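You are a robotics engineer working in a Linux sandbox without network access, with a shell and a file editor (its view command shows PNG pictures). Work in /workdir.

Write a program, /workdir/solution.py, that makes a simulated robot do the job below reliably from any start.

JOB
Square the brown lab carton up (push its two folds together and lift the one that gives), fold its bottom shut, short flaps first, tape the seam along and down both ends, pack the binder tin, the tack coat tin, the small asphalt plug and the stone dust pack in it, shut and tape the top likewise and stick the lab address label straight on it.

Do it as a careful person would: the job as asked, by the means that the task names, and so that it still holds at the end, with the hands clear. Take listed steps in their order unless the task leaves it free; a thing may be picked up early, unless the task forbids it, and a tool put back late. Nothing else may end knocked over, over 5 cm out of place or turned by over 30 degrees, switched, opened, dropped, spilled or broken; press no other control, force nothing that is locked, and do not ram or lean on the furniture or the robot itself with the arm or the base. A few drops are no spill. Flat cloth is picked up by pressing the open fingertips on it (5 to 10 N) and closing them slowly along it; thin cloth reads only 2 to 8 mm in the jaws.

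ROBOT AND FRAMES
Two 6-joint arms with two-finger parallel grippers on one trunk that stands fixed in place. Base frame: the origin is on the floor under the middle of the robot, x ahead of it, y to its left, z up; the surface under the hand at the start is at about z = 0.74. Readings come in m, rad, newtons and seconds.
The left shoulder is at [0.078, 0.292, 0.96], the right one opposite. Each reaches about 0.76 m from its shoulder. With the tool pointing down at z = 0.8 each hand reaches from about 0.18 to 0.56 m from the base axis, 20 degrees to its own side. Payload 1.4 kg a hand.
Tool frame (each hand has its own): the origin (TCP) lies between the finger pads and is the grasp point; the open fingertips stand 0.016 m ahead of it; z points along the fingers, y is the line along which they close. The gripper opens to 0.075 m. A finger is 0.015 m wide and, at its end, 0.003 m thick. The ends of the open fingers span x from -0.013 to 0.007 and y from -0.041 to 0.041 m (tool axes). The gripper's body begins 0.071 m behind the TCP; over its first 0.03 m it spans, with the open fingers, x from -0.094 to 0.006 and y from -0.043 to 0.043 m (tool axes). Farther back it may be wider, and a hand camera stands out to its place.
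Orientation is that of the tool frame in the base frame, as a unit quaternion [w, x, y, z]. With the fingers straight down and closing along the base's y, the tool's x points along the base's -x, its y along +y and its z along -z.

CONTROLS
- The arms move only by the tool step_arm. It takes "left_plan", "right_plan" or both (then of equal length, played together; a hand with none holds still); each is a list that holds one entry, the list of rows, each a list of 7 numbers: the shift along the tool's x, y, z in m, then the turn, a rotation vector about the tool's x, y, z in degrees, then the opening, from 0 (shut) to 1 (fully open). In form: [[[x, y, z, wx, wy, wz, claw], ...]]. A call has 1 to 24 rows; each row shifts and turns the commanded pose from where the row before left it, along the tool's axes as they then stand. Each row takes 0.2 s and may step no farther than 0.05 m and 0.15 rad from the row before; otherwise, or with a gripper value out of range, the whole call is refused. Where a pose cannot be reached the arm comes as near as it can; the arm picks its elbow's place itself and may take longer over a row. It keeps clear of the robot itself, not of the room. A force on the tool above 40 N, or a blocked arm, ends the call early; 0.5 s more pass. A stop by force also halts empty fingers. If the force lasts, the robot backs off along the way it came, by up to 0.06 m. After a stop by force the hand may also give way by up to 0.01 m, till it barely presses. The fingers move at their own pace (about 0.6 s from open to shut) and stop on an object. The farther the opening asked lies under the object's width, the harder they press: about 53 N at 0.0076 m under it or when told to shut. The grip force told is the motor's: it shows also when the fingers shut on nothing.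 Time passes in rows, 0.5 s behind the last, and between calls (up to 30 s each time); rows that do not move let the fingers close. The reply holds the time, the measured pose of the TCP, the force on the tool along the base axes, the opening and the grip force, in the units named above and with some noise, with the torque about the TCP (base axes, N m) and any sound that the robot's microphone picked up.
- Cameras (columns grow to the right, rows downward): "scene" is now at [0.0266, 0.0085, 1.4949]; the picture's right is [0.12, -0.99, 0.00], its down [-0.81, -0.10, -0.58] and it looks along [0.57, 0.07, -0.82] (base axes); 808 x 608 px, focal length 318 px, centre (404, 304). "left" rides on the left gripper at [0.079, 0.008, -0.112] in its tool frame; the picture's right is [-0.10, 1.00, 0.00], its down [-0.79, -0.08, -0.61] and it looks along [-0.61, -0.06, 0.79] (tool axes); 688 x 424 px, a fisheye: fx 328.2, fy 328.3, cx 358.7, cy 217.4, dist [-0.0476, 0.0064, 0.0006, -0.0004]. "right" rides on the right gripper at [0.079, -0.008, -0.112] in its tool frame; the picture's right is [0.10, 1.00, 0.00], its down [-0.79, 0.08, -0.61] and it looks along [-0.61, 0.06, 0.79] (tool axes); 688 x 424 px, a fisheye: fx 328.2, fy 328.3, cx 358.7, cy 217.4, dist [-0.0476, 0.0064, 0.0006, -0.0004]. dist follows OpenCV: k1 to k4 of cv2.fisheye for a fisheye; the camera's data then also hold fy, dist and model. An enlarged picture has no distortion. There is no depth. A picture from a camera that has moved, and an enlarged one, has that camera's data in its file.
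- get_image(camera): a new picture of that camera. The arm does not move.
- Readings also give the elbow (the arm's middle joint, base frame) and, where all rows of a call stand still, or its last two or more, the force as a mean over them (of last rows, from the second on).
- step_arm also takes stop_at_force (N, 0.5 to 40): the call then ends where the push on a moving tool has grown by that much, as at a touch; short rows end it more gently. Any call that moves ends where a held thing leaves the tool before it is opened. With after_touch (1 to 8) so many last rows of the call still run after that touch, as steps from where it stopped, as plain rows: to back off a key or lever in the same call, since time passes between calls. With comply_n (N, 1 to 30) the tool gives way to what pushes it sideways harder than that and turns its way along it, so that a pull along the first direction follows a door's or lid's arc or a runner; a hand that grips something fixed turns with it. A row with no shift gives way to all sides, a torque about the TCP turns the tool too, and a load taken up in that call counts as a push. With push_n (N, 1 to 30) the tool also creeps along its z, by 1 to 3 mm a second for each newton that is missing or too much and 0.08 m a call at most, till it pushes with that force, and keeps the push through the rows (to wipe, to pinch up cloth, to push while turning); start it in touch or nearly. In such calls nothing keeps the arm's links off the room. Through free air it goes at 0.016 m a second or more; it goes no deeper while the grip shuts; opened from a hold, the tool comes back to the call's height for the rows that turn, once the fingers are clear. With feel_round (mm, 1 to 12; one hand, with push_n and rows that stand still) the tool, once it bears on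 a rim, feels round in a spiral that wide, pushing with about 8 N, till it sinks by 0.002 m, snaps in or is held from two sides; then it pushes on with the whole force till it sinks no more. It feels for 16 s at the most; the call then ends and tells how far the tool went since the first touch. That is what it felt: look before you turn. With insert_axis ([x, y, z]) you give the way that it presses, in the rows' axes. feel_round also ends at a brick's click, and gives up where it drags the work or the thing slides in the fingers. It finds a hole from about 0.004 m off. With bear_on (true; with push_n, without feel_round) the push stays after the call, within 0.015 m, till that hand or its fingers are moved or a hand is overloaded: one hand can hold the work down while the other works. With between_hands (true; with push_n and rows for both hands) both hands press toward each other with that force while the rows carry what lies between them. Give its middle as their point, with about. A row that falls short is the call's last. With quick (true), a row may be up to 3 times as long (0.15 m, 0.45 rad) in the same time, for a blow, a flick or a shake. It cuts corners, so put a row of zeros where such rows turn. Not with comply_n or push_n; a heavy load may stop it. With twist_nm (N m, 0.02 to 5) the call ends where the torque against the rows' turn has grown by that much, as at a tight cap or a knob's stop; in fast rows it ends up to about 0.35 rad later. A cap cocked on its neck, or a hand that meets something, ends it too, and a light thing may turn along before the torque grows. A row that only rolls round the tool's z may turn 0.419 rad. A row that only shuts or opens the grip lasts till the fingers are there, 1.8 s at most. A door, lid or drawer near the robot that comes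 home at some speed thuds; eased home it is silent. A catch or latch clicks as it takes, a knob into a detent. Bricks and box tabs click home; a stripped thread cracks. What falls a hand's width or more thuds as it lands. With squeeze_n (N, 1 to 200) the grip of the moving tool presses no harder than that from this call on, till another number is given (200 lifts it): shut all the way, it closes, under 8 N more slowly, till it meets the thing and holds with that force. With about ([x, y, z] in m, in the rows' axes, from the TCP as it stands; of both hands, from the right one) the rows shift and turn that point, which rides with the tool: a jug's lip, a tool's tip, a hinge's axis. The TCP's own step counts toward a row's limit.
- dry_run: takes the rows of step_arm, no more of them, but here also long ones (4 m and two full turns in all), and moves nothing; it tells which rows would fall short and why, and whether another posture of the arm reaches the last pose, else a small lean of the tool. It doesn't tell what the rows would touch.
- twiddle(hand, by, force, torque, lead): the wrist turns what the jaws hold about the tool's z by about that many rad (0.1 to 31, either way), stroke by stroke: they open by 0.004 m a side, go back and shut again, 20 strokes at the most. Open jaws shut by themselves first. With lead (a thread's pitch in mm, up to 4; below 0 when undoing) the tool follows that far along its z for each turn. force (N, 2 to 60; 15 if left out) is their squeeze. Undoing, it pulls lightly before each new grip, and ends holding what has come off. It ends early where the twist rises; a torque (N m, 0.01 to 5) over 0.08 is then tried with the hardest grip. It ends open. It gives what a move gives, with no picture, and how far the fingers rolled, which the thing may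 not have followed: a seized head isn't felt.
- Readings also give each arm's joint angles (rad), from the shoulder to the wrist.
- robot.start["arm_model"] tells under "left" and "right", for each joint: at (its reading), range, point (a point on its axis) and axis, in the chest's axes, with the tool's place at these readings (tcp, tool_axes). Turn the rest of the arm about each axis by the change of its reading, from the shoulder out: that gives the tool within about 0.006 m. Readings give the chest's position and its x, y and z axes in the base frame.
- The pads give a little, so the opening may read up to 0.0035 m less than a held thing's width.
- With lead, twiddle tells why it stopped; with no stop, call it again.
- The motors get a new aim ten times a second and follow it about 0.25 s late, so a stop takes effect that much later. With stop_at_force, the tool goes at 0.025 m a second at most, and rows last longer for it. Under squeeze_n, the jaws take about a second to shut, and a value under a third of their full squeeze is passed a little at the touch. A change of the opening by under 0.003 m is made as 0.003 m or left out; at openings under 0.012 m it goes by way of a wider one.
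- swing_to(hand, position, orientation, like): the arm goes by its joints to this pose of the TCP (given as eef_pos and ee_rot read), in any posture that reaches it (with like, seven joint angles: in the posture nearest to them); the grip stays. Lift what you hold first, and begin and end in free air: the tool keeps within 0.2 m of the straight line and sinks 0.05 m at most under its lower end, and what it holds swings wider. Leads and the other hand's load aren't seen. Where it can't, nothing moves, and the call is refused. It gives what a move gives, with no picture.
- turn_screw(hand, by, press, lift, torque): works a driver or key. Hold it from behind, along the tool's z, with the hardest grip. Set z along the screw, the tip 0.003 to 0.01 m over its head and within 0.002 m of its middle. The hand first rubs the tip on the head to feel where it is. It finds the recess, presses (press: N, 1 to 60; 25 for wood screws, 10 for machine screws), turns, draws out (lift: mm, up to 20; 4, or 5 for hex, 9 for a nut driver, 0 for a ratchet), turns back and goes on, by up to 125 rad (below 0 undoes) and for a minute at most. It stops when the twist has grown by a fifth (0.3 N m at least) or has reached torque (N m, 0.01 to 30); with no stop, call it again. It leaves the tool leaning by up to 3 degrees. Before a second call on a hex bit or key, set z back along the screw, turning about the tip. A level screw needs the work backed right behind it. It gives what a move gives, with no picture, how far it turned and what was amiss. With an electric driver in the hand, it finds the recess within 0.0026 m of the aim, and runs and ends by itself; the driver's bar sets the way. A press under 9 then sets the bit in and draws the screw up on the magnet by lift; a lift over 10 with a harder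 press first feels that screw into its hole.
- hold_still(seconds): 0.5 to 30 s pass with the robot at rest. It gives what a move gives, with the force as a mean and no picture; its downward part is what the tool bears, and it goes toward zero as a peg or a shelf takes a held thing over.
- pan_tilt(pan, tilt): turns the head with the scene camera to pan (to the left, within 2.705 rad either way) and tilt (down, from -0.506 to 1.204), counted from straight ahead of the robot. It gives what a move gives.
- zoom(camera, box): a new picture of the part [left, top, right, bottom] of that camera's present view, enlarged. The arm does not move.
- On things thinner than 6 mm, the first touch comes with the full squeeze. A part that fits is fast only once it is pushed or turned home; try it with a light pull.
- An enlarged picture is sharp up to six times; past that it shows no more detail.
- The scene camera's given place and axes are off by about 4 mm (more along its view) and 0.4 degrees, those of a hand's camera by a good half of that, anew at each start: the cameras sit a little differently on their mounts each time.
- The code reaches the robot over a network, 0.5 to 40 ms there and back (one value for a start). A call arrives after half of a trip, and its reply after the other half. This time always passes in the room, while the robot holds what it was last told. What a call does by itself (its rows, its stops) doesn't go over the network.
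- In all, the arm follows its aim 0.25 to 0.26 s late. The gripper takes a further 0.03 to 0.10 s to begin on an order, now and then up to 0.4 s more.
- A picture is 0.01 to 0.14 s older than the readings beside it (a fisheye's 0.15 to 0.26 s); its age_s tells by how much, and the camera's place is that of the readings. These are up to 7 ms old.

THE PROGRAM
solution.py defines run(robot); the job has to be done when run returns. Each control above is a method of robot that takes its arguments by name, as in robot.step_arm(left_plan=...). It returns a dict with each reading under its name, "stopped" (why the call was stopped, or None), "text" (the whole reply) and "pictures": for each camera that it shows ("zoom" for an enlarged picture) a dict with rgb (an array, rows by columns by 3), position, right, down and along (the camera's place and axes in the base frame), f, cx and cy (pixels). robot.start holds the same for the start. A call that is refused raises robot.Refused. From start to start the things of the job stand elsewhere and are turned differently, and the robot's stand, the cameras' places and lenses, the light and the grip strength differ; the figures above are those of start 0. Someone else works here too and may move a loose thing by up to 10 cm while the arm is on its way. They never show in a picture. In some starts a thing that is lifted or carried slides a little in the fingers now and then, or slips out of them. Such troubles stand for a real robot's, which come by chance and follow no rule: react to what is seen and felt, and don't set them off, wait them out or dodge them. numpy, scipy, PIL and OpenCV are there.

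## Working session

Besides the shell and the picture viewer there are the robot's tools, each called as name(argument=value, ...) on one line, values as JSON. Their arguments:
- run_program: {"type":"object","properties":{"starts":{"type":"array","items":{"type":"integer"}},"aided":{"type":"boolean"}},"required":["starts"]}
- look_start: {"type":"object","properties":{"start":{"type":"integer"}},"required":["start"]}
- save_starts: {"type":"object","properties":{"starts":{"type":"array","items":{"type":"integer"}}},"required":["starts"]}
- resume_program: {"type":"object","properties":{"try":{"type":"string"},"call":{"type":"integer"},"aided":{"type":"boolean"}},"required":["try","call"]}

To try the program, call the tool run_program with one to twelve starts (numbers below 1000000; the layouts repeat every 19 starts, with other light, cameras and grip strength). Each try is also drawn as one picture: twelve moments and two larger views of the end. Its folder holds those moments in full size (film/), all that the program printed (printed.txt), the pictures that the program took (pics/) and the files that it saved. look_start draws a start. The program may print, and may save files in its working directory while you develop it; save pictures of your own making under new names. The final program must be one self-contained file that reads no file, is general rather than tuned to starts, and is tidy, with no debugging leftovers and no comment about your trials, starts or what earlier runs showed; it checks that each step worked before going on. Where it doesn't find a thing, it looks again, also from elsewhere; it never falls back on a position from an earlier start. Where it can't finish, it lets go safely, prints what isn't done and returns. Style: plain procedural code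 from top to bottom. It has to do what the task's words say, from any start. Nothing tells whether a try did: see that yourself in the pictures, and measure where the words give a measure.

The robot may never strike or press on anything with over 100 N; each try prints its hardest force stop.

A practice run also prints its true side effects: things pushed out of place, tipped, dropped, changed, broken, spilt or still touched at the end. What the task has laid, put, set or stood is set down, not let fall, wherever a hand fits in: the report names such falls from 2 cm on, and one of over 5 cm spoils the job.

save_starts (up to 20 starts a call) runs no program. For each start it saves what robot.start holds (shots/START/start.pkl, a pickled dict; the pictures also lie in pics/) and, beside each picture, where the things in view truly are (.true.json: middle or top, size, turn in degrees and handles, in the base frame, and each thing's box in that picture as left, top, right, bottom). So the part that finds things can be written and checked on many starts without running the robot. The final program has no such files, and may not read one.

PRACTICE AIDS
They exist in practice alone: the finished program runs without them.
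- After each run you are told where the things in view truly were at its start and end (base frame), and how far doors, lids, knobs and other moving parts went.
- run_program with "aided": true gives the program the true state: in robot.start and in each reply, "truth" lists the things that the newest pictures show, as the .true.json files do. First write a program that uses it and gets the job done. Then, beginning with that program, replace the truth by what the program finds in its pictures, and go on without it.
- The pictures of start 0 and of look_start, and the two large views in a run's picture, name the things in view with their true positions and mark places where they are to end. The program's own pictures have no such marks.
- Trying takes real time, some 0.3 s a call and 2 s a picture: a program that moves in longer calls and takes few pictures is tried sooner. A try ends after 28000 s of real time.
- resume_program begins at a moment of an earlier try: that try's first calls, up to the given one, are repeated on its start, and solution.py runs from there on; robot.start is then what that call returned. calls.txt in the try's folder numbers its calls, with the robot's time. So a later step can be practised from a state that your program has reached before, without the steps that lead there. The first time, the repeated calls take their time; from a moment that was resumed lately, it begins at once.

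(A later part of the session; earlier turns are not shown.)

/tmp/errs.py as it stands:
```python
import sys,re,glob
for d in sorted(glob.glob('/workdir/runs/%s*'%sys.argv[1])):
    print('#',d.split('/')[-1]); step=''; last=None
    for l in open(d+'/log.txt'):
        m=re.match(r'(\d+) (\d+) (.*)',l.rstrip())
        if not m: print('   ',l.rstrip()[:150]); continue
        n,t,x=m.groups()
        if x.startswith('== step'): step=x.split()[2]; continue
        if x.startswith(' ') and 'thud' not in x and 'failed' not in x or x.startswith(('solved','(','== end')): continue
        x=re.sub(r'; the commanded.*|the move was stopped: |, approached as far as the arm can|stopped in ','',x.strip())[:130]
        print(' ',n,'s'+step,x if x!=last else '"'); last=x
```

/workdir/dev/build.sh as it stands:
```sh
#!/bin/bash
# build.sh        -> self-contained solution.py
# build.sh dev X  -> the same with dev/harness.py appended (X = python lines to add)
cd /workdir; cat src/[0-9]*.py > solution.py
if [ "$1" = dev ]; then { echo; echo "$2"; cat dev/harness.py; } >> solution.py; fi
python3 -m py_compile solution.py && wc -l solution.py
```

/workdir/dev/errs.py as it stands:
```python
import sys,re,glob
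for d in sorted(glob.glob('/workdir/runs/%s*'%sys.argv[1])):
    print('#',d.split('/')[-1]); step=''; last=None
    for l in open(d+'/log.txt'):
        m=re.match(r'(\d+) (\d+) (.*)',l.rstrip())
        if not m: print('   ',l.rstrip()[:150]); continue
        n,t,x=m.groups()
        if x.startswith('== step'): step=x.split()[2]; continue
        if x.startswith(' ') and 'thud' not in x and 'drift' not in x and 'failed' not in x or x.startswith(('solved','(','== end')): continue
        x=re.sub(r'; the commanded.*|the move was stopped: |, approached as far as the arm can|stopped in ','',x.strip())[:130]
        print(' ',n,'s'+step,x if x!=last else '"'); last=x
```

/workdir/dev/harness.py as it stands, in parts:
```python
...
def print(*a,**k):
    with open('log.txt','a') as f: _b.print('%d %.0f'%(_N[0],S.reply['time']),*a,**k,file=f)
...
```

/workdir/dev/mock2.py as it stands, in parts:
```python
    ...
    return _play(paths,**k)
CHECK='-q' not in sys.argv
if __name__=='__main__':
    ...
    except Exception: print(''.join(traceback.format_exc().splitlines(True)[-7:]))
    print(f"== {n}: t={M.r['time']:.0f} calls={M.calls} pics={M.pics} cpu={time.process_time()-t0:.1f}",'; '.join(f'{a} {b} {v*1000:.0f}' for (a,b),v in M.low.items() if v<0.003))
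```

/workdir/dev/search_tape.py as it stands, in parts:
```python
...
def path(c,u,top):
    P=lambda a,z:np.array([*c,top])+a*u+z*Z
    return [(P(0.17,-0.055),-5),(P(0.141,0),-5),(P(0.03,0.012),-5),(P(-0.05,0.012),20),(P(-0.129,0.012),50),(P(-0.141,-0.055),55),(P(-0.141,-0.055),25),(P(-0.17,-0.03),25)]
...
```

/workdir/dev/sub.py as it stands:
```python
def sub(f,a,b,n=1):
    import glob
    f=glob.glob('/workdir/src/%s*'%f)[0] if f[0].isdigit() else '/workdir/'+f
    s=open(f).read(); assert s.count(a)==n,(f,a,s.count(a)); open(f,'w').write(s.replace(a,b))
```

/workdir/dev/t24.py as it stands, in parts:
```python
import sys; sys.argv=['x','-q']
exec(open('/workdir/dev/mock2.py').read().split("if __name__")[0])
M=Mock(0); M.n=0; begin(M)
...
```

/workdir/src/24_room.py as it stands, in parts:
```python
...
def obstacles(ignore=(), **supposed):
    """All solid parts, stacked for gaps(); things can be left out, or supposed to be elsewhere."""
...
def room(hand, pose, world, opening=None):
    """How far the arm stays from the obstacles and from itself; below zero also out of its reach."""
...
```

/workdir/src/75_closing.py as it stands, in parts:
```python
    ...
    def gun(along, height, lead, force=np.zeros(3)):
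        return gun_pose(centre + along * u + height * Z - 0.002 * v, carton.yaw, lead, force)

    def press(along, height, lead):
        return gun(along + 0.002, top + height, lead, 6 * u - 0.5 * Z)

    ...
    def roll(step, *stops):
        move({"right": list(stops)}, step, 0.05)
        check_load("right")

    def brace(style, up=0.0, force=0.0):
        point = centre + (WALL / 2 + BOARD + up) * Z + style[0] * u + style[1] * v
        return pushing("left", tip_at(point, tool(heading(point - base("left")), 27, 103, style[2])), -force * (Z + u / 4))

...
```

```bash
cd /workdir; cat > /tmp/e.py <<'E'
import sys; sys.path.insert(0,'dev')
from sub import sub
sub('75','''        lead, *style = option
        yield room("right", gun(-0.165, top - 0.08, lead), obstacles(["carton"])) + 0.015
        for left, right in product((brace(style, 0, 12), brace(style, 0.03)),
                                   (gun(-0.157, top - 0.021, lead), press(0.004 - wall, -0.076, lead))):
''','''        drop, lead, *style = option
        for right in (gun(-0.152, top - 0.043, lead), gun(-0.165, top - 0.08, lead - drop)):
            yield room("right", right, obstacles(["carton"])) + 0.008
        for left, right in product((brace(style, 0, 12), brace(style, 0.03)),
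                                   (gun(-0.157, top - 0.021, lead), press(0.004 - wall, -0.076, lead - drop))):
''')
sub('75','''    lead, *style = choose(product((85, 92, 78, 98, 70), (-0.02, -0.045, 0), (-0.012, -0.035, 0.035), (-20, -10)),
                          measures, "tape the left wall", 0.028)
''','''    drop, lead, *style = choose(product((0, 7, 14), (85, 92, 98), (-0.02, -0.045, 0), (-0.012, -0.035, 0.035), (-20, -10)),
                                measures, "tape the left wall", 0.025)
''')
sub('75','''press(felt, -0.076, lead))
    roll(0.006, gun(-0.165, top - 0.08, lead))''','''press(felt, -0.076, lead - drop))
    roll(0.006, gun(-0.165, top - 0.08, lead - drop))''')
sub('75','min(lead, 85)','85')
E
python3 /tmp/e.py; cat > /tmp/a.py <<'E'
import sys; sys.argv=['x']+sys.argv[1:]
src=open('/workdir/dev/mock2.py').read().replace("CHECK='-q'","""_c2=choose
def choose(options,measure,what,*a):
    options=list(options); o=_c2(options,measure,what,*a)
    if 'left wall' in what: print('chosen',o,np.round(np.array(list(measure(o)))*1000))
    return o
CHECK='-q'""").replace("if v<0.003","if v<0.012 and 'tape' in a")
exec(src)
E
(python3 /tmp/a.py 7 14 0 > /tmp/o1 & python3 /tmp/a.py 17 2 8 >/tmp/o2; wait); cat /tmp/o1 /tmp/o2
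```

```text
chosen (0, 98, 0, -0.035, -20) [51. 28. 30. 43. 40. 66. 33.]
chosen (7, 85, -0.02, 0.035, -20) [28. 24. 23. 27. 38. 53. 17.]
== 7: t=1166 calls=481 pics=118 cpu=25.1 tape_seam/hold_long_flaps left limit 9; tape_seam left limit 11; tape_seam/put_down right gun 12
chosen (7, 98, 0, -0.035, -20) [43. 42. 30. 29. 40. 60. 33.]
   choose carry the carton 6 
chosen (14, 85, -0.02, 0.035, -20) [18. 25. 23. 16. 38. 38. 17.]
   choose carry the carton 5 
== 14: t=1150 calls=473 pics=117 cpu=26.7 tape_seam/hold_long_flaps left limit 9; tape_seam left limit 11
chosen (7, 98, 0, -0.035, -20) [47. 42. 30. 29. 40. 60. 33.]
chosen (7, 85, -0.02, 0.035, -20) [29. 25. 23. 27. 38. 53. 17.]
== 0: t=1172 calls=489 pics=120 cpu=20.8 tape_seam/hold_long_flaps left limit 9; tape_seam left limit 11; tape_seam/put_down right gun 12
chosen (7, 98, 0, -0.035, -20) [43. 42. 30. 29. 40. 60. 33.]
chosen (14, 85, -0.02, 0.035, -20) [20. 34. 23. 16. 38. 38. 17.]
   choose carry the carton 6 
== 17: t=1124 calls=456 pics=115 cpu=21.9 tape_seam/hold_long_flaps left limit 9; tape_seam left limit 11
chosen (0, 98, 0, -0.035, -20) [63. 43. 30. 43. 40. 66. 33.]
chosen (7, 92, -0.02, 0.035, -10) [35. 31. 31. 35. 53. 65. 27.]
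== 2: t=1123 calls=459 pics=116 cpu=20.8 tape_seam/hold_long_flaps left limit 9; tape_seam left limit 11
chosen (7, 98, 0, -0.035, -20) [45. 43. 30. 29. 40. 60. 33.]
chosen (14, 85, -0.02, 0.035, -20) [23. 34. 23. 16. 38. 38. 17.]
   choose pinch the label 7 
== 8: t=1153 calls=479 pics=117 cpu=20.3 tape_seam/hold_long_flaps left limit 9; tape_seam left limit 11
```

```bash
cd /workdir; dev/build.sh dev "LAST=21"
```

```text
2372 solution.py
```

run_program(starts=[152,153,155,158,159,160,161,163,164,166,167,169], aided=true)

```text
start 152: the program ran to its end; ended at 1526 s after 860 calls; force stops 0; side effects: none; picture: runs/089_start152/film.png
truly, at the start (base frame, m): binder tin middle [0.656, -0.006, 0.758], turned -77.0 degrees; brown lab carton inside top [0.402, 0.124, 0.828], turned -85.0 degrees; tack coat tin middle [0.732, -0.351, 0.758], turned 88.0 degrees; small asphalt plug middle [0.761, -0.268, 0.759], turned -18.0 degrees; stone dust pack middle [0.672, 0.183, 0.757], turned 155.0 degrees; lab address label middle [0.392, 0.354, 0.815], turned -53.0 degrees; label feeder middle [0.413, 0.369, 0.777], turned -53.0 degrees; red tape gun middle [0.498, -0.247, 0.769], turned 6.0 degrees; brown lab carton right bottom flap middle [0.374, -0.089, 0.745], turned to -0.0 degrees (shut 90.0, open 0.0); brown lab carton left bottom flap middle [0.353, 0.16, 0.749], turned to 0.0 degrees (shut 90.0, open 0.0)
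truly, at the end (base frame, m): brown lab carton middle [0.461, -0.019, 0.792], turned -91.0 degrees; brown lab carton inside top [0.375, -0.018, 0.748], turned -91.0 degrees; lab address label middle [0.328, -0.021, 0.845], turned -180.0 degrees; label feeder middle [0.413, 0.369, 0.777], turned -53.0 degrees
truly, parts that move: brown lab carton right bottom flap turns from 90 (shut) to 0 (open) degrees: -0 at the start, -0 to 143.1 on the way, 89.7 at the end; brown lab carton left bottom flap turns from 90 (shut) to 0 (open) degrees: 0 at the start, 0 to 155.8 on the way, 90.1 at the end; brown lab carton front top flap turns from 90 (shut) to 0 (open) degrees: 0 at the start, -2.6 to 90.4 on the way, 90.2 at the end; brown lab carton left top flap turns from 90 (shut) to 0 (open) degrees: 0 at the start, 0 to 157 on the way, 95 at the end; brown lab carton left wall turns from 90 (shut) to 0 (open) degrees: 2 at the start, 2 to 135 on the way, 87.8 at the end; brown lab carton back top flap turns from 90 (shut) to 0 (open) degrees: 0 at the start, -0.1 to 90.3 on the way, 90 at the end; brown lab carton back wall turns from 90 (shut) to 0 (open) degrees: 178 at the start, 45 to 178 on the way, 92.2 at the end; brown lab carton front bottom flap turns from 90 (shut) to 0 (open) degrees: 0 at the start, 0 to 90.4 on the way, 90 at the end

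start 153: the program ran to its end; ended at 1323 s after 757 calls; force stops 0; side effects: none; picture: runs/089_start153/film.png
truly, at the start (base frame, m): binder tin middle [0.616, 0.18, 0.758], turned -126.0 degrees; brown lab carton inside top [0.365, 0.085, 0.828], turned -90.0 degrees; tack coat tin middle [0.627, -0.47, 0.758], turned 18.0 degrees; small asphalt plug middle [0.698, -0.364, 0.759], turned 2.0 degrees; stone dust pack middle [0.683, 0.318, 0.757], turned -74.0 degrees; lab address label middle [0.405, 0.33, 0.815], turned -90.0 degrees; label feeder middle [0.431, 0.33, 0.777], turned -90.0 degrees; brown lab carton left bottom flap middle [0.32, 0.125, 0.749], turned to 0.0 degrees (shut 90.0, open 0.0); brown lab carton left wall middle [0.41, 0.125, 0.749], turned to 2.0 degrees (shut 90.0, open 0.0); red tape gun middle [0.416, -0.321, 0.769], turned 10.0 degrees; brown lab carton front bottom flap middle [0.316, 0.085, 0.742], turned to 0.0 degrees (shut 90.0, open 0.0); brown lab carton left top flap middle [0.5, 0.125, 0.749], turned to 0.0 degrees (shut 90.0, open 0.0); brown lab carton front top flap middle [0.504, 0.085, 0.742], turned to 0.0 degrees (shut 90.0, open 0.0); brown lab carton back bottom flap middle [0.316, -0.085, 0.752], turned to 0.0 degrees (shut 90.0, open 0.0); brown lab carton right bottom flap middle [0.32, -0.125, 0.745], turned to -0.0 degrees (shut 90.0, open 0.0); brown lab carton back wall middle [0.41, -0.085, 0.752], turned to 178.0 degrees (shut 90.0, open 0.0)
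truly, at the end (base frame, m): brown lab carton middle [0.473, -0.064, 0.792], turned -91.0 degrees; lab address label middle [0.349, -0.058, 0.845], turned 179.0 degrees; label feeder middle [0.431, 0.33, 0.777], turned -90.0 degrees; red tape gun middle [0.413, -0.323, 0.769], turned 10.0 degrees
truly, parts that move: brown lab carton left bottom flap turns from 90 (shut) to 0 (open) degrees: 0 at the start, 0 to 152.3 on the way, 89.7 at the end; brown lab carton left wall turns from 90 (shut) to 0 (open) degrees: 2 at the start, 2 to 135 on the way, 88.9 at the end; brown lab carton front bottom flap turns from 90 (shut) to 0 (open) degrees: 0 at the start, 0 to 90.3 on the way, 90 at the end; brown lab carton left top flap turns from 90 (shut) to 0 (open) degrees: 0 at the start, 0 to 154.4 on the way, 93.4 at the end; brown lab carton front top flap turns from 90 (shut) to 0 (open) degrees: 0 at the start, -2.6 to 90.4 on the way, 90.3 at the end; brown lab carton back bottom flap turns from 90 (shut) to 0 (open) degrees: 0 at the start, 0 to 90.3 on the way, 90 at the end; brown lab carton right bottom flap turns from 90 (shut) to 0 (open) degrees: -0 at the start, -0 to 145.1 on the way, 89.7 at the end; brown lab carton back wall turns from 90 (shut) to 0 (open) degrees: 178 at the start, 45 to 178 on the way, 91.1 at the end

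start 155: the program ran to its end; ended at 1305 s after 727 calls; force stops 0; side effects: none; picture: runs/089_start155/film.png
truly, at the start (base frame, m): binder tin middle [0.54, 0.124, 0.758], turned 32.0 degrees; brown lab carton inside top [0.27, 0.059, 0.828], turned -87.0 degrees; tack coat tin middle [0.613, -0.465, 0.758], turned 55.0 degrees; small asphalt plug middle [0.649, -0.342, 0.759], turned 50.0 degrees; stone dust pack middle [0.528, 0.357, 0.757], turned -125.0 degrees; lab address label middle [0.305, 0.288, 0.815], turned -82.0 degrees; red tape gun middle [0.322, -0.344, 0.769], turned 6.0 degrees; label feeder middle [0.331, 0.291, 0.777], turned -82.0 degrees; brown lab carton right bottom flap middle [0.236, -0.153, 0.745], turned to -0.0 degrees (shut 90.0, open 0.0); brown lab carton right wall middle [0.326, -0.149, 0.745], turned to 2.0 degrees (shut 90.0, open 0.0); brown lab carton back bottom flap middle [0.23, -0.113, 0.752], turned to 0.0 degrees (shut 90.0, open 0.0); brown lab carton right top flap middle [0.415, -0.144, 0.745], turned to -0.0 degrees (shut 90.0, open 0.0); brown lab carton back wall middle [0.324, -0.108, 0.752], turned to 178.0 degrees (shut 90.0, open 0.0); brown lab carton back top flap middle [0.417, -0.104, 0.752], turned to 0.0 degrees (shut 90.0, open 0.0)
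truly, at the end (base frame, m): brown lab carton middle [0.496, -0.042, 0.793], turned -92.0 degrees; lab address label middle [0.368, -0.039, 0.845], turned 179.0 degrees; red tape gun middle [0.323, -0.345, 0.769], turned 6.0 degrees; label feeder middle [0.331, 0.291, 0.777], turned -82.0 degrees
truly, parts that move: brown lab carton right bottom flap turns from 90 (shut) to 0 (open) degrees: -0 at the start, -0 to 142.5 on the way, 89.7 at the end; brown lab carton right wall turns from 90 (shut) to 0 (open) degrees: 2 at the start, 2 to 135 on the way, 87.9 at the end; brown lab carton back bottom flap turns from 90 (shut) to 0 (open) degrees: 0 at the start, 0 to 90.3 on the way, 89.9 at the end; brown lab carton right top flap turns from 90 (shut) to 0 (open) degrees: -0 at the start, -0 to 144.6 on the way, 90 at the end; brown lab carton back wall turns from 90 (shut) to 0 (open) degrees: 178 at the start, 45 to 178 on the way, 92.1 at the end; brown lab carton back top flap turns from 90 (shut) to 0 (open) degrees: 0 at the start, -0.2 to 90.3 on the way, 90 at the end; brown lab carton left top flap turns from 90 (shut) to 0 (open) degrees: 0 at the start, 0 to 155.3 on the way, 94 at the end; brown lab carton front top flap turns from 90 (shut) to 0 (open) degrees: 0 at the start, -2 to 90.4 on the way, 90.2 at the end

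start 158: the program ran to its end; ended at 894 s after 553 calls; force stops 0; side effects: none; picture: runs/089_start158/film.png
truly, at the start (base frame, m): brown lab carton middle [0.468, 0.139, 0.742], turned -63.0 degrees; binder tin middle [0.634, 0.363, 0.758], turned -71.0 degrees; brown lab carton inside top [0.428, 0.118, 0.828], turned -63.0 degrees; tack coat tin middle [0.758, -0.34, 0.758], turned -39.0 degrees; small asphalt plug middle [0.664, 0.184, 0.759], turned 172.0 degrees; stone dust pack middle [0.536, 0.384, 0.757], turned -13.0 degrees; lab address label middle [0.39, 0.436, 0.815], turned -88.0 degrees; brown lab carton left bottom flap middle [0.369, 0.133, 0.749], turned to 0.0 degrees (shut 90.0, open 0.0); brown lab carton left wall middle [0.449, 0.174, 0.749], turned to 2.0 degrees (shut 90.0, open 0.0); brown lab carton front bottom flap middle [0.384, 0.096, 0.742], turned to 0.0 degrees (shut 90.0, open 0.0); label feeder middle [0.416, 0.437, 0.777], turned -88.0 degrees; brown lab carton back bottom flap middle [0.462, -0.055, 0.752], turned to 0.0 degrees (shut 90.0, open 0.0); brown lab carton left top flap middle [0.529, 0.216, 0.749], turned to 0.0 degrees (shut 90.0, open 0.0); brown lab carton front top flap middle [0.551, 0.182, 0.742], turned to 0.0 degrees (shut 90.0, open 0.0); brown lab carton back wall middle [0.546, -0.012, 0.752], turned to 178.0 degrees (shut 90.0, open 0.0); red tape gun middle [0.498, -0.233, 0.769], turned 9.0 degrees
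truly, at the end (base frame, m): brown lab carton middle [0.489, -0.117, 0.792], turned -94.0 degrees; binder tin middle [0.439, -0.118, 0.762], turned -166.0 degrees; tack coat tin middle [0.443, -0.116, 0.798], turned 54.0 degrees; small asphalt plug middle [0.462, 0.088, 0.759], turned 151.0 degrees; lab address label middle [0.39, 0.436, 0.815], turned -88.0 degrees; red tape gun middle [0.356, -0.548, 0.769], turned 67.0 degrees; label feeder middle [0.416, 0.437, 0.777], turned -88.0 degrees; brown lab carton right top flap middle [0.394, -0.241, 0.882], turned to -0.0 degrees (shut 90.0, open 0.0); brown lab carton right wall middle [0.394, -0.241, 0.792], turned to 87.7 degrees (shut 90.0, open 0.0)
truly, parts that move: brown lab carton left bottom flap turns from 90 (shut) to 0 (open) degrees: 0 at the start, 0 to 153.9 on the way, 89.8 at the end; brown lab carton left wall turns from 90 (shut) to 0 (open) degrees: 2 at the start, 2 to 130 on the way, 87.7 at the end; brown lab carton front bottom flap turns from 90 (shut) to 0 (open) degrees: 0 at the start, 0 to 90.3 on the way, 90.1 at the end; brown lab carton back bottom flap turns from 90 (shut) to 0 (open) degrees: 0 at the start, 0 to 90.3 on the way, 90 at the end; brown lab carton left top flap turns from 90 (shut) to 0 (open) degrees: 0 at the start, 0 to 2.6 on the way, 1 at the end; brown lab carton front top flap turns from 90 (shut) to 0 (open) degrees: 0 at the start, -2.9 to 1.2 on the way, -1.4 at the end; brown lab carton back wall turns from 90 (shut) to 0 (open) degrees: 178 at the start, 50 to 178 on the way, 92.3 at the end; brown lab carton back top flap turns from 90 (shut) to 0 (open) degrees: 0 at the start, -0.1 to 5 on the way, 0.3 at the end
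FAILED pack the small asphalt plug

start 159: the program ran to its end; ended at 1298 s after 725 calls; force stops 0; side effects: none; picture: runs/089_start159/film.png
truly, at the start (base frame, m): brown lab carton middle [0.359, 0.018, 0.742], turned -74.0 degrees; binder tin middle [0.655, 0.188, 0.758], turned -65.0 degrees; brown lab carton inside top [0.316, 0.006, 0.828], turned -74.0 degrees; tack coat tin middle [0.535, -0.553, 0.758], turned 60.0 degrees; small asphalt plug middle [0.681, -0.452, 0.759], turned 163.0 degrees; stone dust pack middle [0.707, 0.271, 0.757], turned 6.0 degrees; lab address label middle [0.426, 0.268, 0.815], turned -97.0 degrees; label feeder middle [0.451, 0.265, 0.777], turned -97.0 degrees; red tape gun middle [0.426, -0.363, 0.769], turned 9.0 degrees; brown lab carton right bottom flap middle [0.33, -0.209, 0.745], turned to -0.0 degrees (shut 90.0, open 0.0); brown lab carton back bottom flap middle [0.315, -0.171, 0.752], turned to 0.0 degrees (shut 90.0, open 0.0); brown lab carton back wall middle [0.406, -0.146, 0.752], turned to 178.0 degrees (shut 90.0, open 0.0)
truly, at the end (base frame, m): brown lab carton middle [0.457, -0.039, 0.792], turned -90.0 degrees; lab address label middle [0.328, -0.04, 0.845], turned -180.0 degrees; red tape gun middle [0.421, -0.365, 0.769], turned 8.0 degrees; label feeder middle [0.451, 0.265, 0.777], turned -97.0 degrees
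truly, parts that move: brown lab carton right bottom flap turns from 90 (shut) to 0 (open) degrees: -0 at the start, -0 to 144.9 on the way, 89.7 at the end; brown lab carton back bottom flap turns from 90 (shut) to 0 (open) degrees: 0 at the start, -1.5 to 90.4 on the way, 90 at the end; brown lab carton back wall turns from 90 (shut) to 0 (open) degrees: 178 at the start, 45 to 178 on the way, 91.1 at the end; brown lab carton left top flap turns from 90 (shut) to 0 (open) degrees: 0 at the start, 0 to 153.9 on the way, 93.2 at the end; brown lab carton front top flap turns from 90 (shut) to 0 (open) degrees: 0 at the start, -4.3 to 90.4 on the way, 90.3 at the end; brown lab carton back top flap turns from 90 (shut) to 0 (open) degrees: 0 at the start, 0 to 90.5 on the way, 90.1 at the end; brown lab carton left wall turns from 90 (shut) to 0 (open) degrees: 2 at the start, 2 to 135 on the way, 88.9 at the end; brown lab carton right top flap turns from 90 (shut) to 0 (open) degrees: -0 at the start, -0 to 147 on the way, 90.2 at the end

start 160: the program ran to its end; ended at 1314 s after 741 calls; force stops 0; side effects: none; picture: runs/089_start160/film.png
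truly, at the start (base frame, m): brown lab carton middle [0.309, 0.019, 0.742], turned -68.0 degrees; binder tin middle [0.521, 0.065, 0.758], turned 112.0 degrees; brown lab carton inside top [0.268, 0.002, 0.828], turned -68.0 degrees; tack coat tin middle [0.735, -0.369, 0.758], turned -139.0 degrees; small asphalt plug middle [0.556, -0.046, 0.759], turned 47.0 degrees; stone dust pack middle [0.498, 0.401, 0.757], turned -98.0 degrees; lab address label middle [0.254, 0.316, 0.815], turned -107.0 degrees; brown lab carton back bottom flap middle [0.286, -0.174, 0.752], turned to 0.0 degrees (shut 90.0, open 0.0); brown lab carton back wall middle [0.373, -0.138, 0.752], turned to 178.0 degrees (shut 90.0, open 0.0); brown lab carton left wall middle [0.294, 0.056, 0.749], turned to 2.0 degrees (shut 90.0, open 0.0); brown lab carton left top flap middle [0.377, 0.09, 0.749], turned to 0.0 degrees (shut 90.0, open 0.0); label feeder middle [0.279, 0.309, 0.777], turned -107.0 degrees; brown lab carton front top flap middle [0.396, 0.054, 0.742], turned to 0.0 degrees (shut 90.0, open 0.0); brown lab carton back top flap middle [0.46, -0.103, 0.752], turned to 0.0 degrees (shut 90.0, open 0.0); brown lab carton left bottom flap middle [0.211, 0.023, 0.749], turned to 0.0 degrees (shut 90.0, open 0.0); brown lab carton front bottom flap middle [0.222, -0.016, 0.742], turned to 0.0 degrees (shut 90.0, open 0.0)
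truly, at the end (base frame, m): brown lab carton middle [0.475, -0.046, 0.792], turned -89.0 degrees; lab address label middle [0.347, -0.032, 0.845], turned -179.0 degrees; label feeder middle [0.279, 0.309, 0.777], turned -107.0 degrees; red tape gun middle [0.424, -0.357, 0.769], turned 2.0 degrees
truly, parts that move: brown lab carton back bottom flap turns from 90 (shut) to 0 (open) degrees: 0 at the start, 0 to 90.3 on the way, 89.9 at the end; brown lab carton back wall turns from 90 (shut) to 0 (open) degrees: 178 at the start, 45 to 178 on the way, 89.7 at the end; brown lab carton left wall turns from 90 (shut) to 0 (open) degrees: 2 at the start, 2 to 135 on the way, 90.3 at the end; brown lab carton left top flap turns from 90 (shut) to 0 (open) degrees: 0 at the start, -0.5 to 154.9 on the way, 93.6 at the end; brown lab carton front top flap turns from 90 (shut) to 0 (open) degrees: 0 at the start, -2.4 to 90.4 on the way, 90.2 at the end; brown lab carton back top flap turns from 90 (shut) to 0 (open) degrees: 0 at the start, 0 to 90.5 on the way, 90 at the end; brown lab carton left bottom flap turns from 90 (shut) to 0 (open) degrees: 0 at the start, 0 to 150.6 on the way, 89.7 at the end; brown lab carton front bottom flap turns from 90 (shut) to 0 (open) degrees: 0 at the start, 0 to 90.3 on the way, 90 at the end

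start 161: the program ran to its end; ended at 1413 s after 836 calls; force stops 0; side effects: none; picture: runs/089_start161/film.png
truly, at the start (base frame, m): binder tin middle [0.692, 0.063, 0.758], turned -178.0 degrees; brown lab carton inside top [0.415, 0.135, 0.828], turned -90.0 degrees; tack coat tin middle [0.658, -0.103, 0.758], turned 163.0 degrees; small asphalt plug middle [0.718, -0.337, 0.759], turned -10.0 degrees; stone dust pack middle [0.635, 0.306, 0.757], turned -151.0 degrees; lab address label middle [0.455, 0.38, 0.815], turned -90.0 degrees; brown lab carton left bottom flap middle [0.37, 0.175, 0.749], turned to 0.0 degrees (shut 90.0, open 0.0); brown lab carton front bottom flap middle [0.366, 0.135, 0.742], turned to 0.0 degrees (shut 90.0, open 0.0); brown lab carton left wall middle [0.46, 0.175, 0.749], turned to 2.0 degrees (shut 90.0, open 0.0); label feeder middle [0.481, 0.38, 0.777], turned -90.0 degrees; brown lab carton left top flap middle [0.55, 0.175, 0.749], turned to 0.0 degrees (shut 90.0, open 0.0); red tape gun middle [0.466, -0.271, 0.769], turned 10.0 degrees; brown lab carton front top flap middle [0.554, 0.135, 0.742], turned to 0.0 degrees (shut 90.0, open 0.0); brown lab carton back bottom flap middle [0.366, -0.035, 0.752], turned to 0.0 degrees (shut 90.0, open 0.0); brown lab carton back wall middle [0.46, -0.035, 0.752], turned to 178.0 degrees (shut 90.0, open 0.0); brown lab carton right bottom flap middle [0.37, -0.075, 0.745], turned to -0.0 degrees (shut 90.0, open 0.0)
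truly, at the end (base frame, m): brown lab carton middle [0.479, -0.022, 0.792], turned -91.0 degrees; lab address label middle [0.351, -0.011, 0.845], turned 180.0 degrees; label feeder middle [0.481, 0.38, 0.777], turned -90.0 degrees
truly, parts that move: brown lab carton left bottom flap turns from 90 (shut) to 0 (open) degrees: 0 at the start, 0 to 152.1 on the way, 89.7 at the end; brown lab carton front bottom flap turns from 90 (shut) to 0 (open) degrees: 0 at the start, 0 to 90.3 on the way, 90 at the end; brown lab carton left wall turns from 90 (shut) to 0 (open) degrees: 2 at the start, 2 to 129.7 on the way, 88.8 at the end; brown lab carton left top flap turns from 90 (shut) to 0 (open) degrees: 0 at the start, -1.8 to 155.7 on the way, 94.1 at the end; brown lab carton front top flap turns from 90 (shut) to 0 (open) degrees: 0 at the start, -2.4 to 90.5 on the way, 90.3 at the end; brown lab carton back bottom flap turns from 90 (shut) to 0 (open) degrees: 0 at the start, 0 to 90.3 on the way, 90 at the end; brown lab carton back wall turns from 90 (shut) to 0 (open) degrees: 178 at the start, 50.3 to 178 on the way, 91.2 at the end; brown lab carton right bottom flap turns from 90 (shut) to 0 (open) degrees: -0 at the start, -0 to 143.9 on the way, 89.7 at the end

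start 163: the program ran to its end; ended at 903 s after 572 calls; force stops 0; side effects: none; picture: runs/089_start163/film.png
truly, at the start (base frame, m): brown lab carton middle [0.421, 0.185, 0.742], turned -111.0 degrees; binder tin middle [0.319, 0.402, 0.758], turned 87.0 degrees; brown lab carton inside top [0.379, 0.201, 0.828], turned -111.0 degrees; tack coat tin middle [0.723, -0.347, 0.758], turned -122.0 degrees; small asphalt plug middle [0.7, -0.252, 0.759], turned 38.0 degrees; stone dust pack middle [0.633, 0.569, 0.757], turned 8.0 degrees; lab address label middle [0.429, 0.453, 0.815], turned -57.0 degrees; brown lab carton right bottom flap middle [0.262, 0.02, 0.745], turned to -0.0 degrees (shut 90.0, open 0.0); brown lab carton back bottom flap middle [0.273, 0.059, 0.752], turned to 0.0 degrees (shut 90.0, open 0.0); brown lab carton back wall middle [0.361, 0.026, 0.752], turned to 178.0 degrees (shut 90.0, open 0.0); brown lab carton back top flap middle [0.448, -0.007, 0.752], turned to 0.0 degrees (shut 90.0, open 0.0); red tape gun middle [0.407, -0.206, 0.769], turned 10.0 degrees; label feeder middle [0.451, 0.467, 0.777], turned -57.0 degrees; brown lab carton front bottom flap middle [0.333, 0.218, 0.742], turned to 0.0 degrees (shut 90.0, open 0.0); brown lab carton left bottom flap middle [0.351, 0.254, 0.749], turned to 0.0 degrees (shut 90.0, open 0.0); brown lab carton left wall middle [0.435, 0.223, 0.749], turned to 2.0 degrees (shut 90.0, open 0.0)
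truly, at the end (base frame, m): brown lab carton middle [0.485, -0.12, 0.792], turned -92.0 degrees; binder tin middle [0.436, -0.119, 0.762], turned 21.0 degrees; tack coat tin middle [0.438, -0.119, 0.798], turned -32.0 degrees; small asphalt plug middle [0.522, -0.304, 0.759], turned 27.0 degrees; lab address label middle [0.429, 0.453, 0.815], turned -57.0 degrees; red tape gun middle [0.351, -0.556, 0.769], turned 67.0 degrees; label feeder middle [0.451, 0.467, 0.777], turned -57.0 degrees; brown lab carton right top flap middle [0.393, -0.245, 0.882], turned to 0.0 degrees (shut 90.0, open 0.0); brown lab carton right wall middle [0.393, -0.245, 0.792], turned to 88.4 degrees (shut 90.0, open 0.0); brown lab carton back top flap middle [0.311, -0.117, 0.886], turned to 0.4 degrees (shut 90.0, open 0.0)
truly, parts that move: brown lab carton right bottom flap turns from 90 (shut) to 0 (open) degrees: -0 at the start, -0 to 144.6 on the way, 89.9 at the end; brown lab carton back bottom flap turns from 90 (shut) to 0 (open) degrees: 0 at the start, 0 to 90.3 on the way, 90 at the end; brown lab carton back wall turns from 90 (shut) to 0 (open) degrees: 178 at the start, 45 to 178 on the way, 91.6 at the end; brown lab carton back top flap turns from 90 (shut) to 0 (open) degrees: 0 at the start, -0.1 to 2.7 on the way, 0.4 at the end; brown lab carton front bottom flap turns from 90 (shut) to 0 (open) degrees: 0 at the start, 0 to 90.3 on the way, 90.1 at the end; brown lab carton left bottom flap turns from 90 (shut) to 0 (open) degrees: 0 at the start, 0 to 150 on the way, 89.9 at the end; brown lab carton left wall turns from 90 (shut) to 0 (open) degrees: 2 at the start, 2 to 135 on the way, 88.4 at the end; brown lab carton front top flap turns from 90 (shut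) to 0 (open) degrees: 0 at the start, -4.8 to 0.8 on the way, -1.5 at the end
FAILED pack the small asphalt plug

start 164: the program ran to its end; ended at 1396 s after 759 calls; force stops 0; side effects: lc dust was dropped, not set down; small asphalt plug was let fall 3 cm into its place; picture: runs/089_start164/film.png
truly, at the start (base frame, m): binder tin middle [0.532, 0.199, 0.758], turned -29.0 degrees; brown lab carton inside top [0.237, 0.151, 0.828], turned -84.0 degrees; tack coat tin middle [0.542, -0.246, 0.758], turned -83.0 degrees; small asphalt plug middle [0.532, 0.101, 0.759], turned -101.0 degrees; stone dust pack middle [0.634, 0.309, 0.757], turned -11.0 degrees; lab address label middle [0.377, 0.385, 0.815], turned -95.0 degrees; brown lab carton back wall middle [0.3, -0.013, 0.752], turned to 178.0 degrees (shut 90.0, open 0.0); brown lab carton back bottom flap middle [0.206, -0.023, 0.752], turned to 0.0 degrees (shut 90.0, open 0.0); brown lab carton back top flap middle [0.393, -0.004, 0.752], turned to 0.0 degrees (shut 90.0, open 0.0); brown lab carton front bottom flap middle [0.188, 0.146, 0.742], turned to 0.0 degrees (shut 90.0, open 0.0); brown lab carton left wall middle [0.278, 0.195, 0.749], turned to 2.0 degrees (shut 90.0, open 0.0); brown lab carton left top flap middle [0.367, 0.205, 0.749], turned to 0.0 degrees (shut 90.0, open 0.0); label feeder middle [0.403, 0.382, 0.777], turned -95.0 degrees; brown lab carton front top flap middle [0.375, 0.165, 0.742], turned to 0.0 degrees (shut 90.0, open 0.0); brown lab carton left bottom flap middle [0.188, 0.186, 0.749], turned to 0.0 degrees (shut 90.0, open 0.0); red tape gun middle [0.314, -0.261, 0.769], turned 8.0 degrees
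truly, at the end (base frame, m): brown lab carton middle [0.475, -0.006, 0.792], turned -91.0 degrees; stone dust pack middle [0.204, -0.534, 0.757], turned 118.0 degrees; lab address label middle [0.352, -0.008, 0.845], turned -180.0 degrees; label feeder middle [0.403, 0.382, 0.777], turned -95.0 degrees; red tape gun middle [0.318, -0.261, 0.769], turned 9.0 degrees
truly, parts that move: brown lab carton back wall turns from 90 (shut) to 0 (open) degrees: 178 at the start, 45 to 178 on the way, 90.4 at the end; brown lab carton back bottom flap turns from 90 (shut) to 0 (open) degrees: 0 at the start, 0 to 90.3 on the way, 89.9 at the end; brown lab carton back top flap turns from 90 (shut) to 0 (open) degrees: 0 at the start, 0 to 90.3 on the way, 90.2 at the end; brown lab carton front bottom flap turns from 90 (shut) to 0 (open) degrees: 0 at the start, 0 to 90.3 on the way, 90 at the end; brown lab carton left wall turns from 90 (shut) to 0 (open) degrees: 2 at the start, 2 to 135 on the way, 89.6 at the end; brown lab carton left top flap turns from 90 (shut) to 0 (open) degrees: 0 at the start, 0 to 150.1 on the way, 90.7 at the end; brown lab carton front top flap turns from 90 (shut) to 0 (open) degrees: 0 at the start, -3.4 to 90.3 on the way, 90.2 at the end; brown lab carton left bottom flap turns from 90 (shut) to 0 (open) degrees: 0 at the start, 0 to 150.1 on the way, 89.7 at the end

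start 166: the program ran to its end; ended at 1277 s after 703 calls; force stops 0; side effects: none; picture: runs/089_start166/film.png
truly, at the start (base frame, m): binder tin middle [0.556, -0.017, 0.758], turned -48.0 degrees; brown lab carton inside top [0.274, -0.002, 0.828], turned -90.0 degrees; tack coat tin middle [0.63, -0.575, 0.758], turned 38.0 degrees; small asphalt plug middle [0.633, -0.367, 0.759], turned -10.0 degrees; stone dust pack middle [0.588, 0.238, 0.757], turned 1.0 degrees; lab address label middle [0.357, 0.256, 0.815], turned -98.0 degrees; brown lab carton left wall middle [0.319, 0.038, 0.749], turned to 2.0 degrees (shut 90.0, open 0.0); brown lab carton left top flap middle [0.409, 0.037, 0.749], turned to 0.0 degrees (shut 90.0, open 0.0); brown lab carton left bottom flap middle [0.229, 0.038, 0.749], turned to 0.0 degrees (shut 90.0, open 0.0); label feeder middle [0.382, 0.252, 0.777], turned -98.0 degrees; brown lab carton front top flap middle [0.413, -0.003, 0.742], turned to 0.0 degrees (shut 90.0, open 0.0); brown lab carton front bottom flap middle [0.225, -0.002, 0.742], turned to 0.0 degrees (shut 90.0, open 0.0); red tape gun middle [0.361, -0.389, 0.769], turned 8.0 degrees; brown lab carton back wall middle [0.317, -0.172, 0.752], turned to 178.0 degrees (shut 90.0, open 0.0); brown lab carton right bottom flap middle [0.227, -0.212, 0.745], turned to -0.0 degrees (shut 90.0, open 0.0); brown lab carton right wall middle [0.317, -0.213, 0.745], turned to 2.0 degrees (shut 90.0, open 0.0)
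truly, at the end (base frame, m): brown lab carton middle [0.476, -0.025, 0.792], turned -89.0 degrees; lab address label middle [0.346, -0.021, 0.846], turned -180.0 degrees; red tape gun middle [0.359, -0.388, 0.769], turned 9.0 degrees; label feeder middle [0.382, 0.252, 0.777], turned -98.0 degrees
truly, parts that move: brown lab carton left wall turns from 90 (shut) to 0 (open) degrees: 2 at the start, 2 to 135 on the way, 90.9 at the end; brown lab carton left top flap turns from 90 (shut) to 0 (open) degrees: 0 at the start, 0 to 153.1 on the way, 92.4 at the end; brown lab carton left bottom flap turns from 90 (shut) to 0 (open) degrees: 0 at the start, 0 to 154.4 on the way, 89.7 at the end; brown lab carton front top flap turns from 90 (shut) to 0 (open) degrees: 0 at the start, -2.8 to 90.4 on the way, 90.2 at the end; brown lab carton front bottom flap turns from 90 (shut) to 0 (open) degrees: 0 at the start, 0 to 90.5 on the way, 90 at the end; brown lab carton back wall turns from 90 (shut) to 0 (open) degrees: 178 at the start, 45 to 178 on the way, 89.1 at the end; brown lab carton right bottom flap turns from 90 (shut) to 0 (open) degrees: -0 at the start, -0 to 145.6 on the way, 89.7 at the end; brown lab carton right wall turns from 90 (shut) to 0 (open) degrees: 2 at the start, 2 to 135 on the way, 90.9 at the end

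start 167: the program ran to its end; ended at 1265 s after 718 calls; force stops 0; side effects: none; picture: runs/089_start167/film.png
truly, at the start (base frame, m): binder tin middle [0.568, 0.136, 0.758], turned -117.0 degrees; brown lab carton inside top [0.327, 0.138, 0.828], turned -97.0 degrees; tack coat tin middle [0.683, -0.219, 0.758], turned -133.0 degrees; small asphalt plug middle [0.639, -0.422, 0.759], turned 140.0 degrees; stone dust pack middle [0.604, 0.483, 0.757], turned 136.0 degrees; lab address label middle [0.438, 0.444, 0.815], turned -106.0 degrees; brown lab carton back bottom flap middle [0.258, -0.025, 0.752], turned to 0.0 degrees (shut 90.0, open 0.0); brown lab carton left bottom flap middle [0.286, 0.183, 0.749], turned to 0.0 degrees (shut 90.0, open 0.0); brown lab carton left wall middle [0.376, 0.173, 0.749], turned to 2.0 degrees (shut 90.0, open 0.0); brown lab carton back wall middle [0.351, -0.036, 0.752], turned to 178.0 degrees (shut 90.0, open 0.0); brown lab carton front bottom flap middle [0.278, 0.144, 0.742], turned to 0.0 degrees (shut 90.0, open 0.0); brown lab carton left top flap middle [0.465, 0.162, 0.749], turned to 0.0 degrees (shut 90.0, open 0.0); brown lab carton back top flap middle [0.444, -0.047, 0.752], turned to 0.0 degrees (shut 90.0, open 0.0); brown lab carton front top flap middle [0.464, 0.122, 0.742], turned to 0.0 degrees (shut 90.0, open 0.0); red tape gun middle [0.37, -0.275, 0.769], turned 10.0 degrees; label feeder middle [0.463, 0.437, 0.777], turned -106.0 degrees
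truly, at the end (base frame, m): brown lab carton middle [0.499, -0.118, 0.792], turned -91.0 degrees; binder tin middle [0.47, -0.115, 0.762], turned -162.0 degrees; tack coat tin middle [0.683, -0.219, 0.758], turned -133.0 degrees; small asphalt plug middle [0.639, -0.422, 0.759], turned 140.0 degrees; stone dust pack middle [0.254, 0.07, 0.757], turned 67.0 degrees; lab address label middle [0.438, 0.444, 0.815], turned -106.0 degrees; red tape gun middle [0.313, -0.589, 0.769], turned 29.0 degrees; brown lab carton right top flap middle [0.411, -0.246, 0.883], turned to 0.0 degrees (shut 90.0, open 0.0); label feeder middle [0.463, 0.437, 0.777], turned -106.0 degrees; brown lab carton right wall middle [0.411, -0.246, 0.793], turned to 88.4 degrees (shut 90.0, open 0.0); brown lab carton back top flap middle [0.327, -0.12, 0.887], turned to 0.5 degrees (shut 90.0, open 0.0)
truly, parts that move: brown lab carton back bottom flap turns from 90 (shut) to 0 (open) degrees: 0 at the start, 0 to 90.3 on the way, 89.7 at the end; brown lab carton left bottom flap turns from 90 (shut) to 0 (open) degrees: 0 at the start, 0 to 152.1 on the way, 89.7 at the end; brown lab carton left wall turns from 90 (shut) to 0 (open) degrees: 2 at the start, 2 to 135 on the way, 88.4 at the end; brown lab carton back wall turns from 90 (shut) to 0 (open) degrees: 178 at the start, 45 to 178 on the way, 91.6 at the end; brown lab carton front bottom flap turns from 90 (shut) to 0 (open) degrees: 0 at the start, 0 to 90.3 on the way, 90 at the end; brown lab carton left top flap turns from 90 (shut) to 0 (open) degrees: 0 at the start, 0 to 1.9 on the way, 0.9 at the end; brown lab carton back top flap turns from 90 (shut) to 0 (open) degrees: 0 at the start, 0 to 5.5 on the way, 0.5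 at the end; brown lab carton front top flap turns from 90 (shut) to 0 (open) degrees: 0 at the start, -2.7 to 1.3 on the way, -0.6 at the end
FAILED pack the stone dust pack

start 169: the program ran to its end; ended at 1623 s after 809 calls; force stops 0; side effects: none; picture: runs/089_start169/film.png
truly, at the start (base frame, m): brown lab carton middle [0.32, 0.037, 0.742], turned -88.0 degrees; binder tin middle [0.544, 0.196, 0.758], turned -95.0 degrees; brown lab carton inside top [0.275, 0.035, 0.828], turned -88.0 degrees; tack coat tin middle [0.454, -0.572, 0.758], turned 105.0 degrees; small asphalt plug middle [0.574, 0.062, 0.759], turned 178.0 degrees; stone dust pack middle [0.644, 0.351, 0.757], turned 139.0 degrees; lab address label middle [0.388, 0.285, 0.815], turned -55.0 degrees; label feeder middle [0.409, 0.3, 0.777], turned -55.0 degrees; brown lab carton left wall middle [0.318, 0.077, 0.749], turned to 2.0 degrees (shut 90.0, open 0.0); brown lab carton left top flap middle [0.408, 0.081, 0.749], turned to 0.0 degrees (shut 90.0, open 0.0); brown lab carton back bottom flap middle [0.233, -0.136, 0.752], turned to 0.0 degrees (shut 90.0, open 0.0); brown lab carton front top flap middle [0.414, 0.041, 0.742], turned to 0.0 degrees (shut 90.0, open 0.0); brown lab carton back wall middle [0.327, -0.133, 0.752], turned to 178.0 degrees (shut 90.0, open 0.0); brown lab carton left bottom flap middle [0.228, 0.074, 0.749], turned to 0.0 degrees (shut 90.0, open 0.0); brown lab carton front bottom flap middle [0.226, 0.033, 0.742], turned to 0.0 degrees (shut 90.0, open 0.0); brown lab carton back top flap middle [0.421, -0.129, 0.752], turned to 0.0 degrees (shut 90.0, open 0.0)
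truly, at the end (base frame, m): brown lab carton middle [0.457, -0.059, 0.793], turned -89.0 degrees; brown lab carton inside top [0.371, -0.061, 0.748], turned -89.0 degrees; lab address label middle [0.324, -0.052, 0.846], turned -179.0 degrees; red tape gun middle [0.227, -0.649, 0.769], turned 14.0 degrees; label feeder middle [0.409, 0.3, 0.777], turned -55.0 degrees; brown lab carton right wall middle [0.373, -0.188, 0.793], turned to 89.7 degrees (shut 90.0, open 0.0)
truly, parts that move: brown lab carton left wall turns from 90 (shut) to 0 (open) degrees: 2 at the start, 2 to 135 on the way, 89.7 at the end; brown lab carton left top flap turns from 90 (shut) to 0 (open) degrees: 0 at the start, 0 to 157.8 on the way, 95.3 at the end; brown lab carton back bottom flap turns from 90 (shut) to 0 (open) degrees: 0 at the start, 0 to 90.4 on the way, 90 at the end; brown lab carton front top flap turns from 90 (shut) to 0 (open) degrees: 0 at the start, -2.6 to 90.6 on the way, 90 at the end; brown lab carton back wall turns from 90 (shut) to 0 (open) degrees: 178 at the start, 45 to 178 on the way, 90.3 at the end; brown lab carton left bottom flap turns from 90 (shut) to 0 (open) degrees: 0 at the start, 0 to 153.5 on the way, 89.7 at the end; brown lab carton front bottom flap turns from 90 (shut) to 0 (open) degrees: 0 at the start, 0 to 90.3 on the way, 90 at the end; brown lab carton back top flap turns from 90 (shut) to 0 (open) degrees: 0 at the start, -1.3 to 90.6 on the way, 89.5 at the end
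FAILED put the tape gun back
```

```bash
cd /workdir; python3 dev/errs.py 089
```

```text
# 089_start152
  85 s3 stage_gun: row 6 (right hand): the held thing left the tool
  85 s3 withdraw: the gun slipped out of the fingers
  325 s12 tape_seam: the gun does not lie right in the fingers
  514 s15 pack: row 7 (left hand): the held thing left the tool
  515 s15 withdraw: the stone dust pack slipped out of the fingers
  786 s20 stick_label: the label is no longer where it was
# 089_start153
  445 s16 pack: the tack coat tin is no longer where it was
  490 s16 pack: row 4 (right hand): the held thing left the tool
  490 s16 withdraw: the tack coat tin slipped out of the fingers
# 089_start155
  699 s21 return_gun: row 7 (right hand): the held thing left the tool
  700 s21 withdraw: the gun slipped out of the fingers
# 089_start158
  501 s17 pack: the small asphalt plug is no longer where it was
  511 s17 "
  521 s17 "
  531 s17 "
  541 s17 "
  551 s17 "
  553 s17 FAILED pack the small asphalt plug
# 089_start159
  393 s15 pack: right hand out of reach: row 4 (row 4: the arm would meet the robot's body; short by 0.005 m and 0.0 rad)
  411 s15 "
# 089_start160
# 089_start161
  332 s14 pack: a hand is held up
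  368 s14 "
  382 s14 withdraw: right hand out of reach: row 4 (row 4: the arm can't take that pose from this posture; short by 0.007 m and 0.0 rad)
  383 s14 withdraw: no free way was found for the arm
  539 s16 pack: row 8 (right hand): the held thing left the tool
  539 s16 withdraw: the tack coat tin slipped out of the fingers
  560 s16 pack: row 7 (right hand): the held thing left the tool
  560 s16 withdraw: the tack coat tin slipped out of the fingers
# 089_start163
  511 s17 pack: the small asphalt plug is no longer where it was
  522 s17 "
  534 s17 "
  547 s17 "
  559 s17 "
  571 s17 "
  572 s17 FAILED pack the small asphalt plug
# 089_start164
  287 s12 tape_seam: the seam is not taped all along
  491 s15 pack: row 2 (right hand): the arm was blocked (forearm on something outside)
  502 s16 !! heard: thud
  634 s19 regauge [-0.6 -0.5 -2.7] -0.5 t0 ripheard: snapheard: thud
  644 s19 regauge [ 6.1  3.  -0.3] 2.8 t91 ripheard: snapheard: thud
# 089_start166
# 089_start167
  259 s12 tape_seam: row 12 (right hand): the arm was blocked
  484 s15 pack: row 4 (right hand): the arm was blocked (forearm on something outside)
  504 s15 pack: the stone dust pack is no longer where it was
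  573 s15 pack: row 4 (right hand): the arm was blocked (forearm on something outside)
  614 s15 "
  666 s15 "
  707 s15 pack: row 2 (right hand): the arm was blocked (forearm on something outside)
  718 s15 FAILED pack the stone dust pack
# 089_start169
  672 s21 return_gun: the carton does not stay where it is put
  699 s21 "
  719 s21 !! drift right [12.  1.  1.]
  726 s21 return_gun: the carton does not stay where it is put
  737 s21 !! drift right [15.  2.  3.]
  746 s21 !! drift right [12.  0.  2.]
  753 s21 return_gun: the carton does not stay where it is put
  755 s21 !! drift right [12.  3.  2.]
  764 s21 !! drift right [15. -3.  6.]
  773 s21 !! drift right [15.  0.  2.]
  780 s21 return_gun: the carton does not stay where it is put
  782 s21 !! drift right [15. -1.  3.]
  791 s21 !! drift right [17. -1.  2.]
  800 s21 !! drift right [17.  2.  1.]
  807 s21 return_gun: the carton does not stay where it is put
  809 s21 !! drift right [19.  1. -1.]
  809 s21 FAILED put the tape gun back
```

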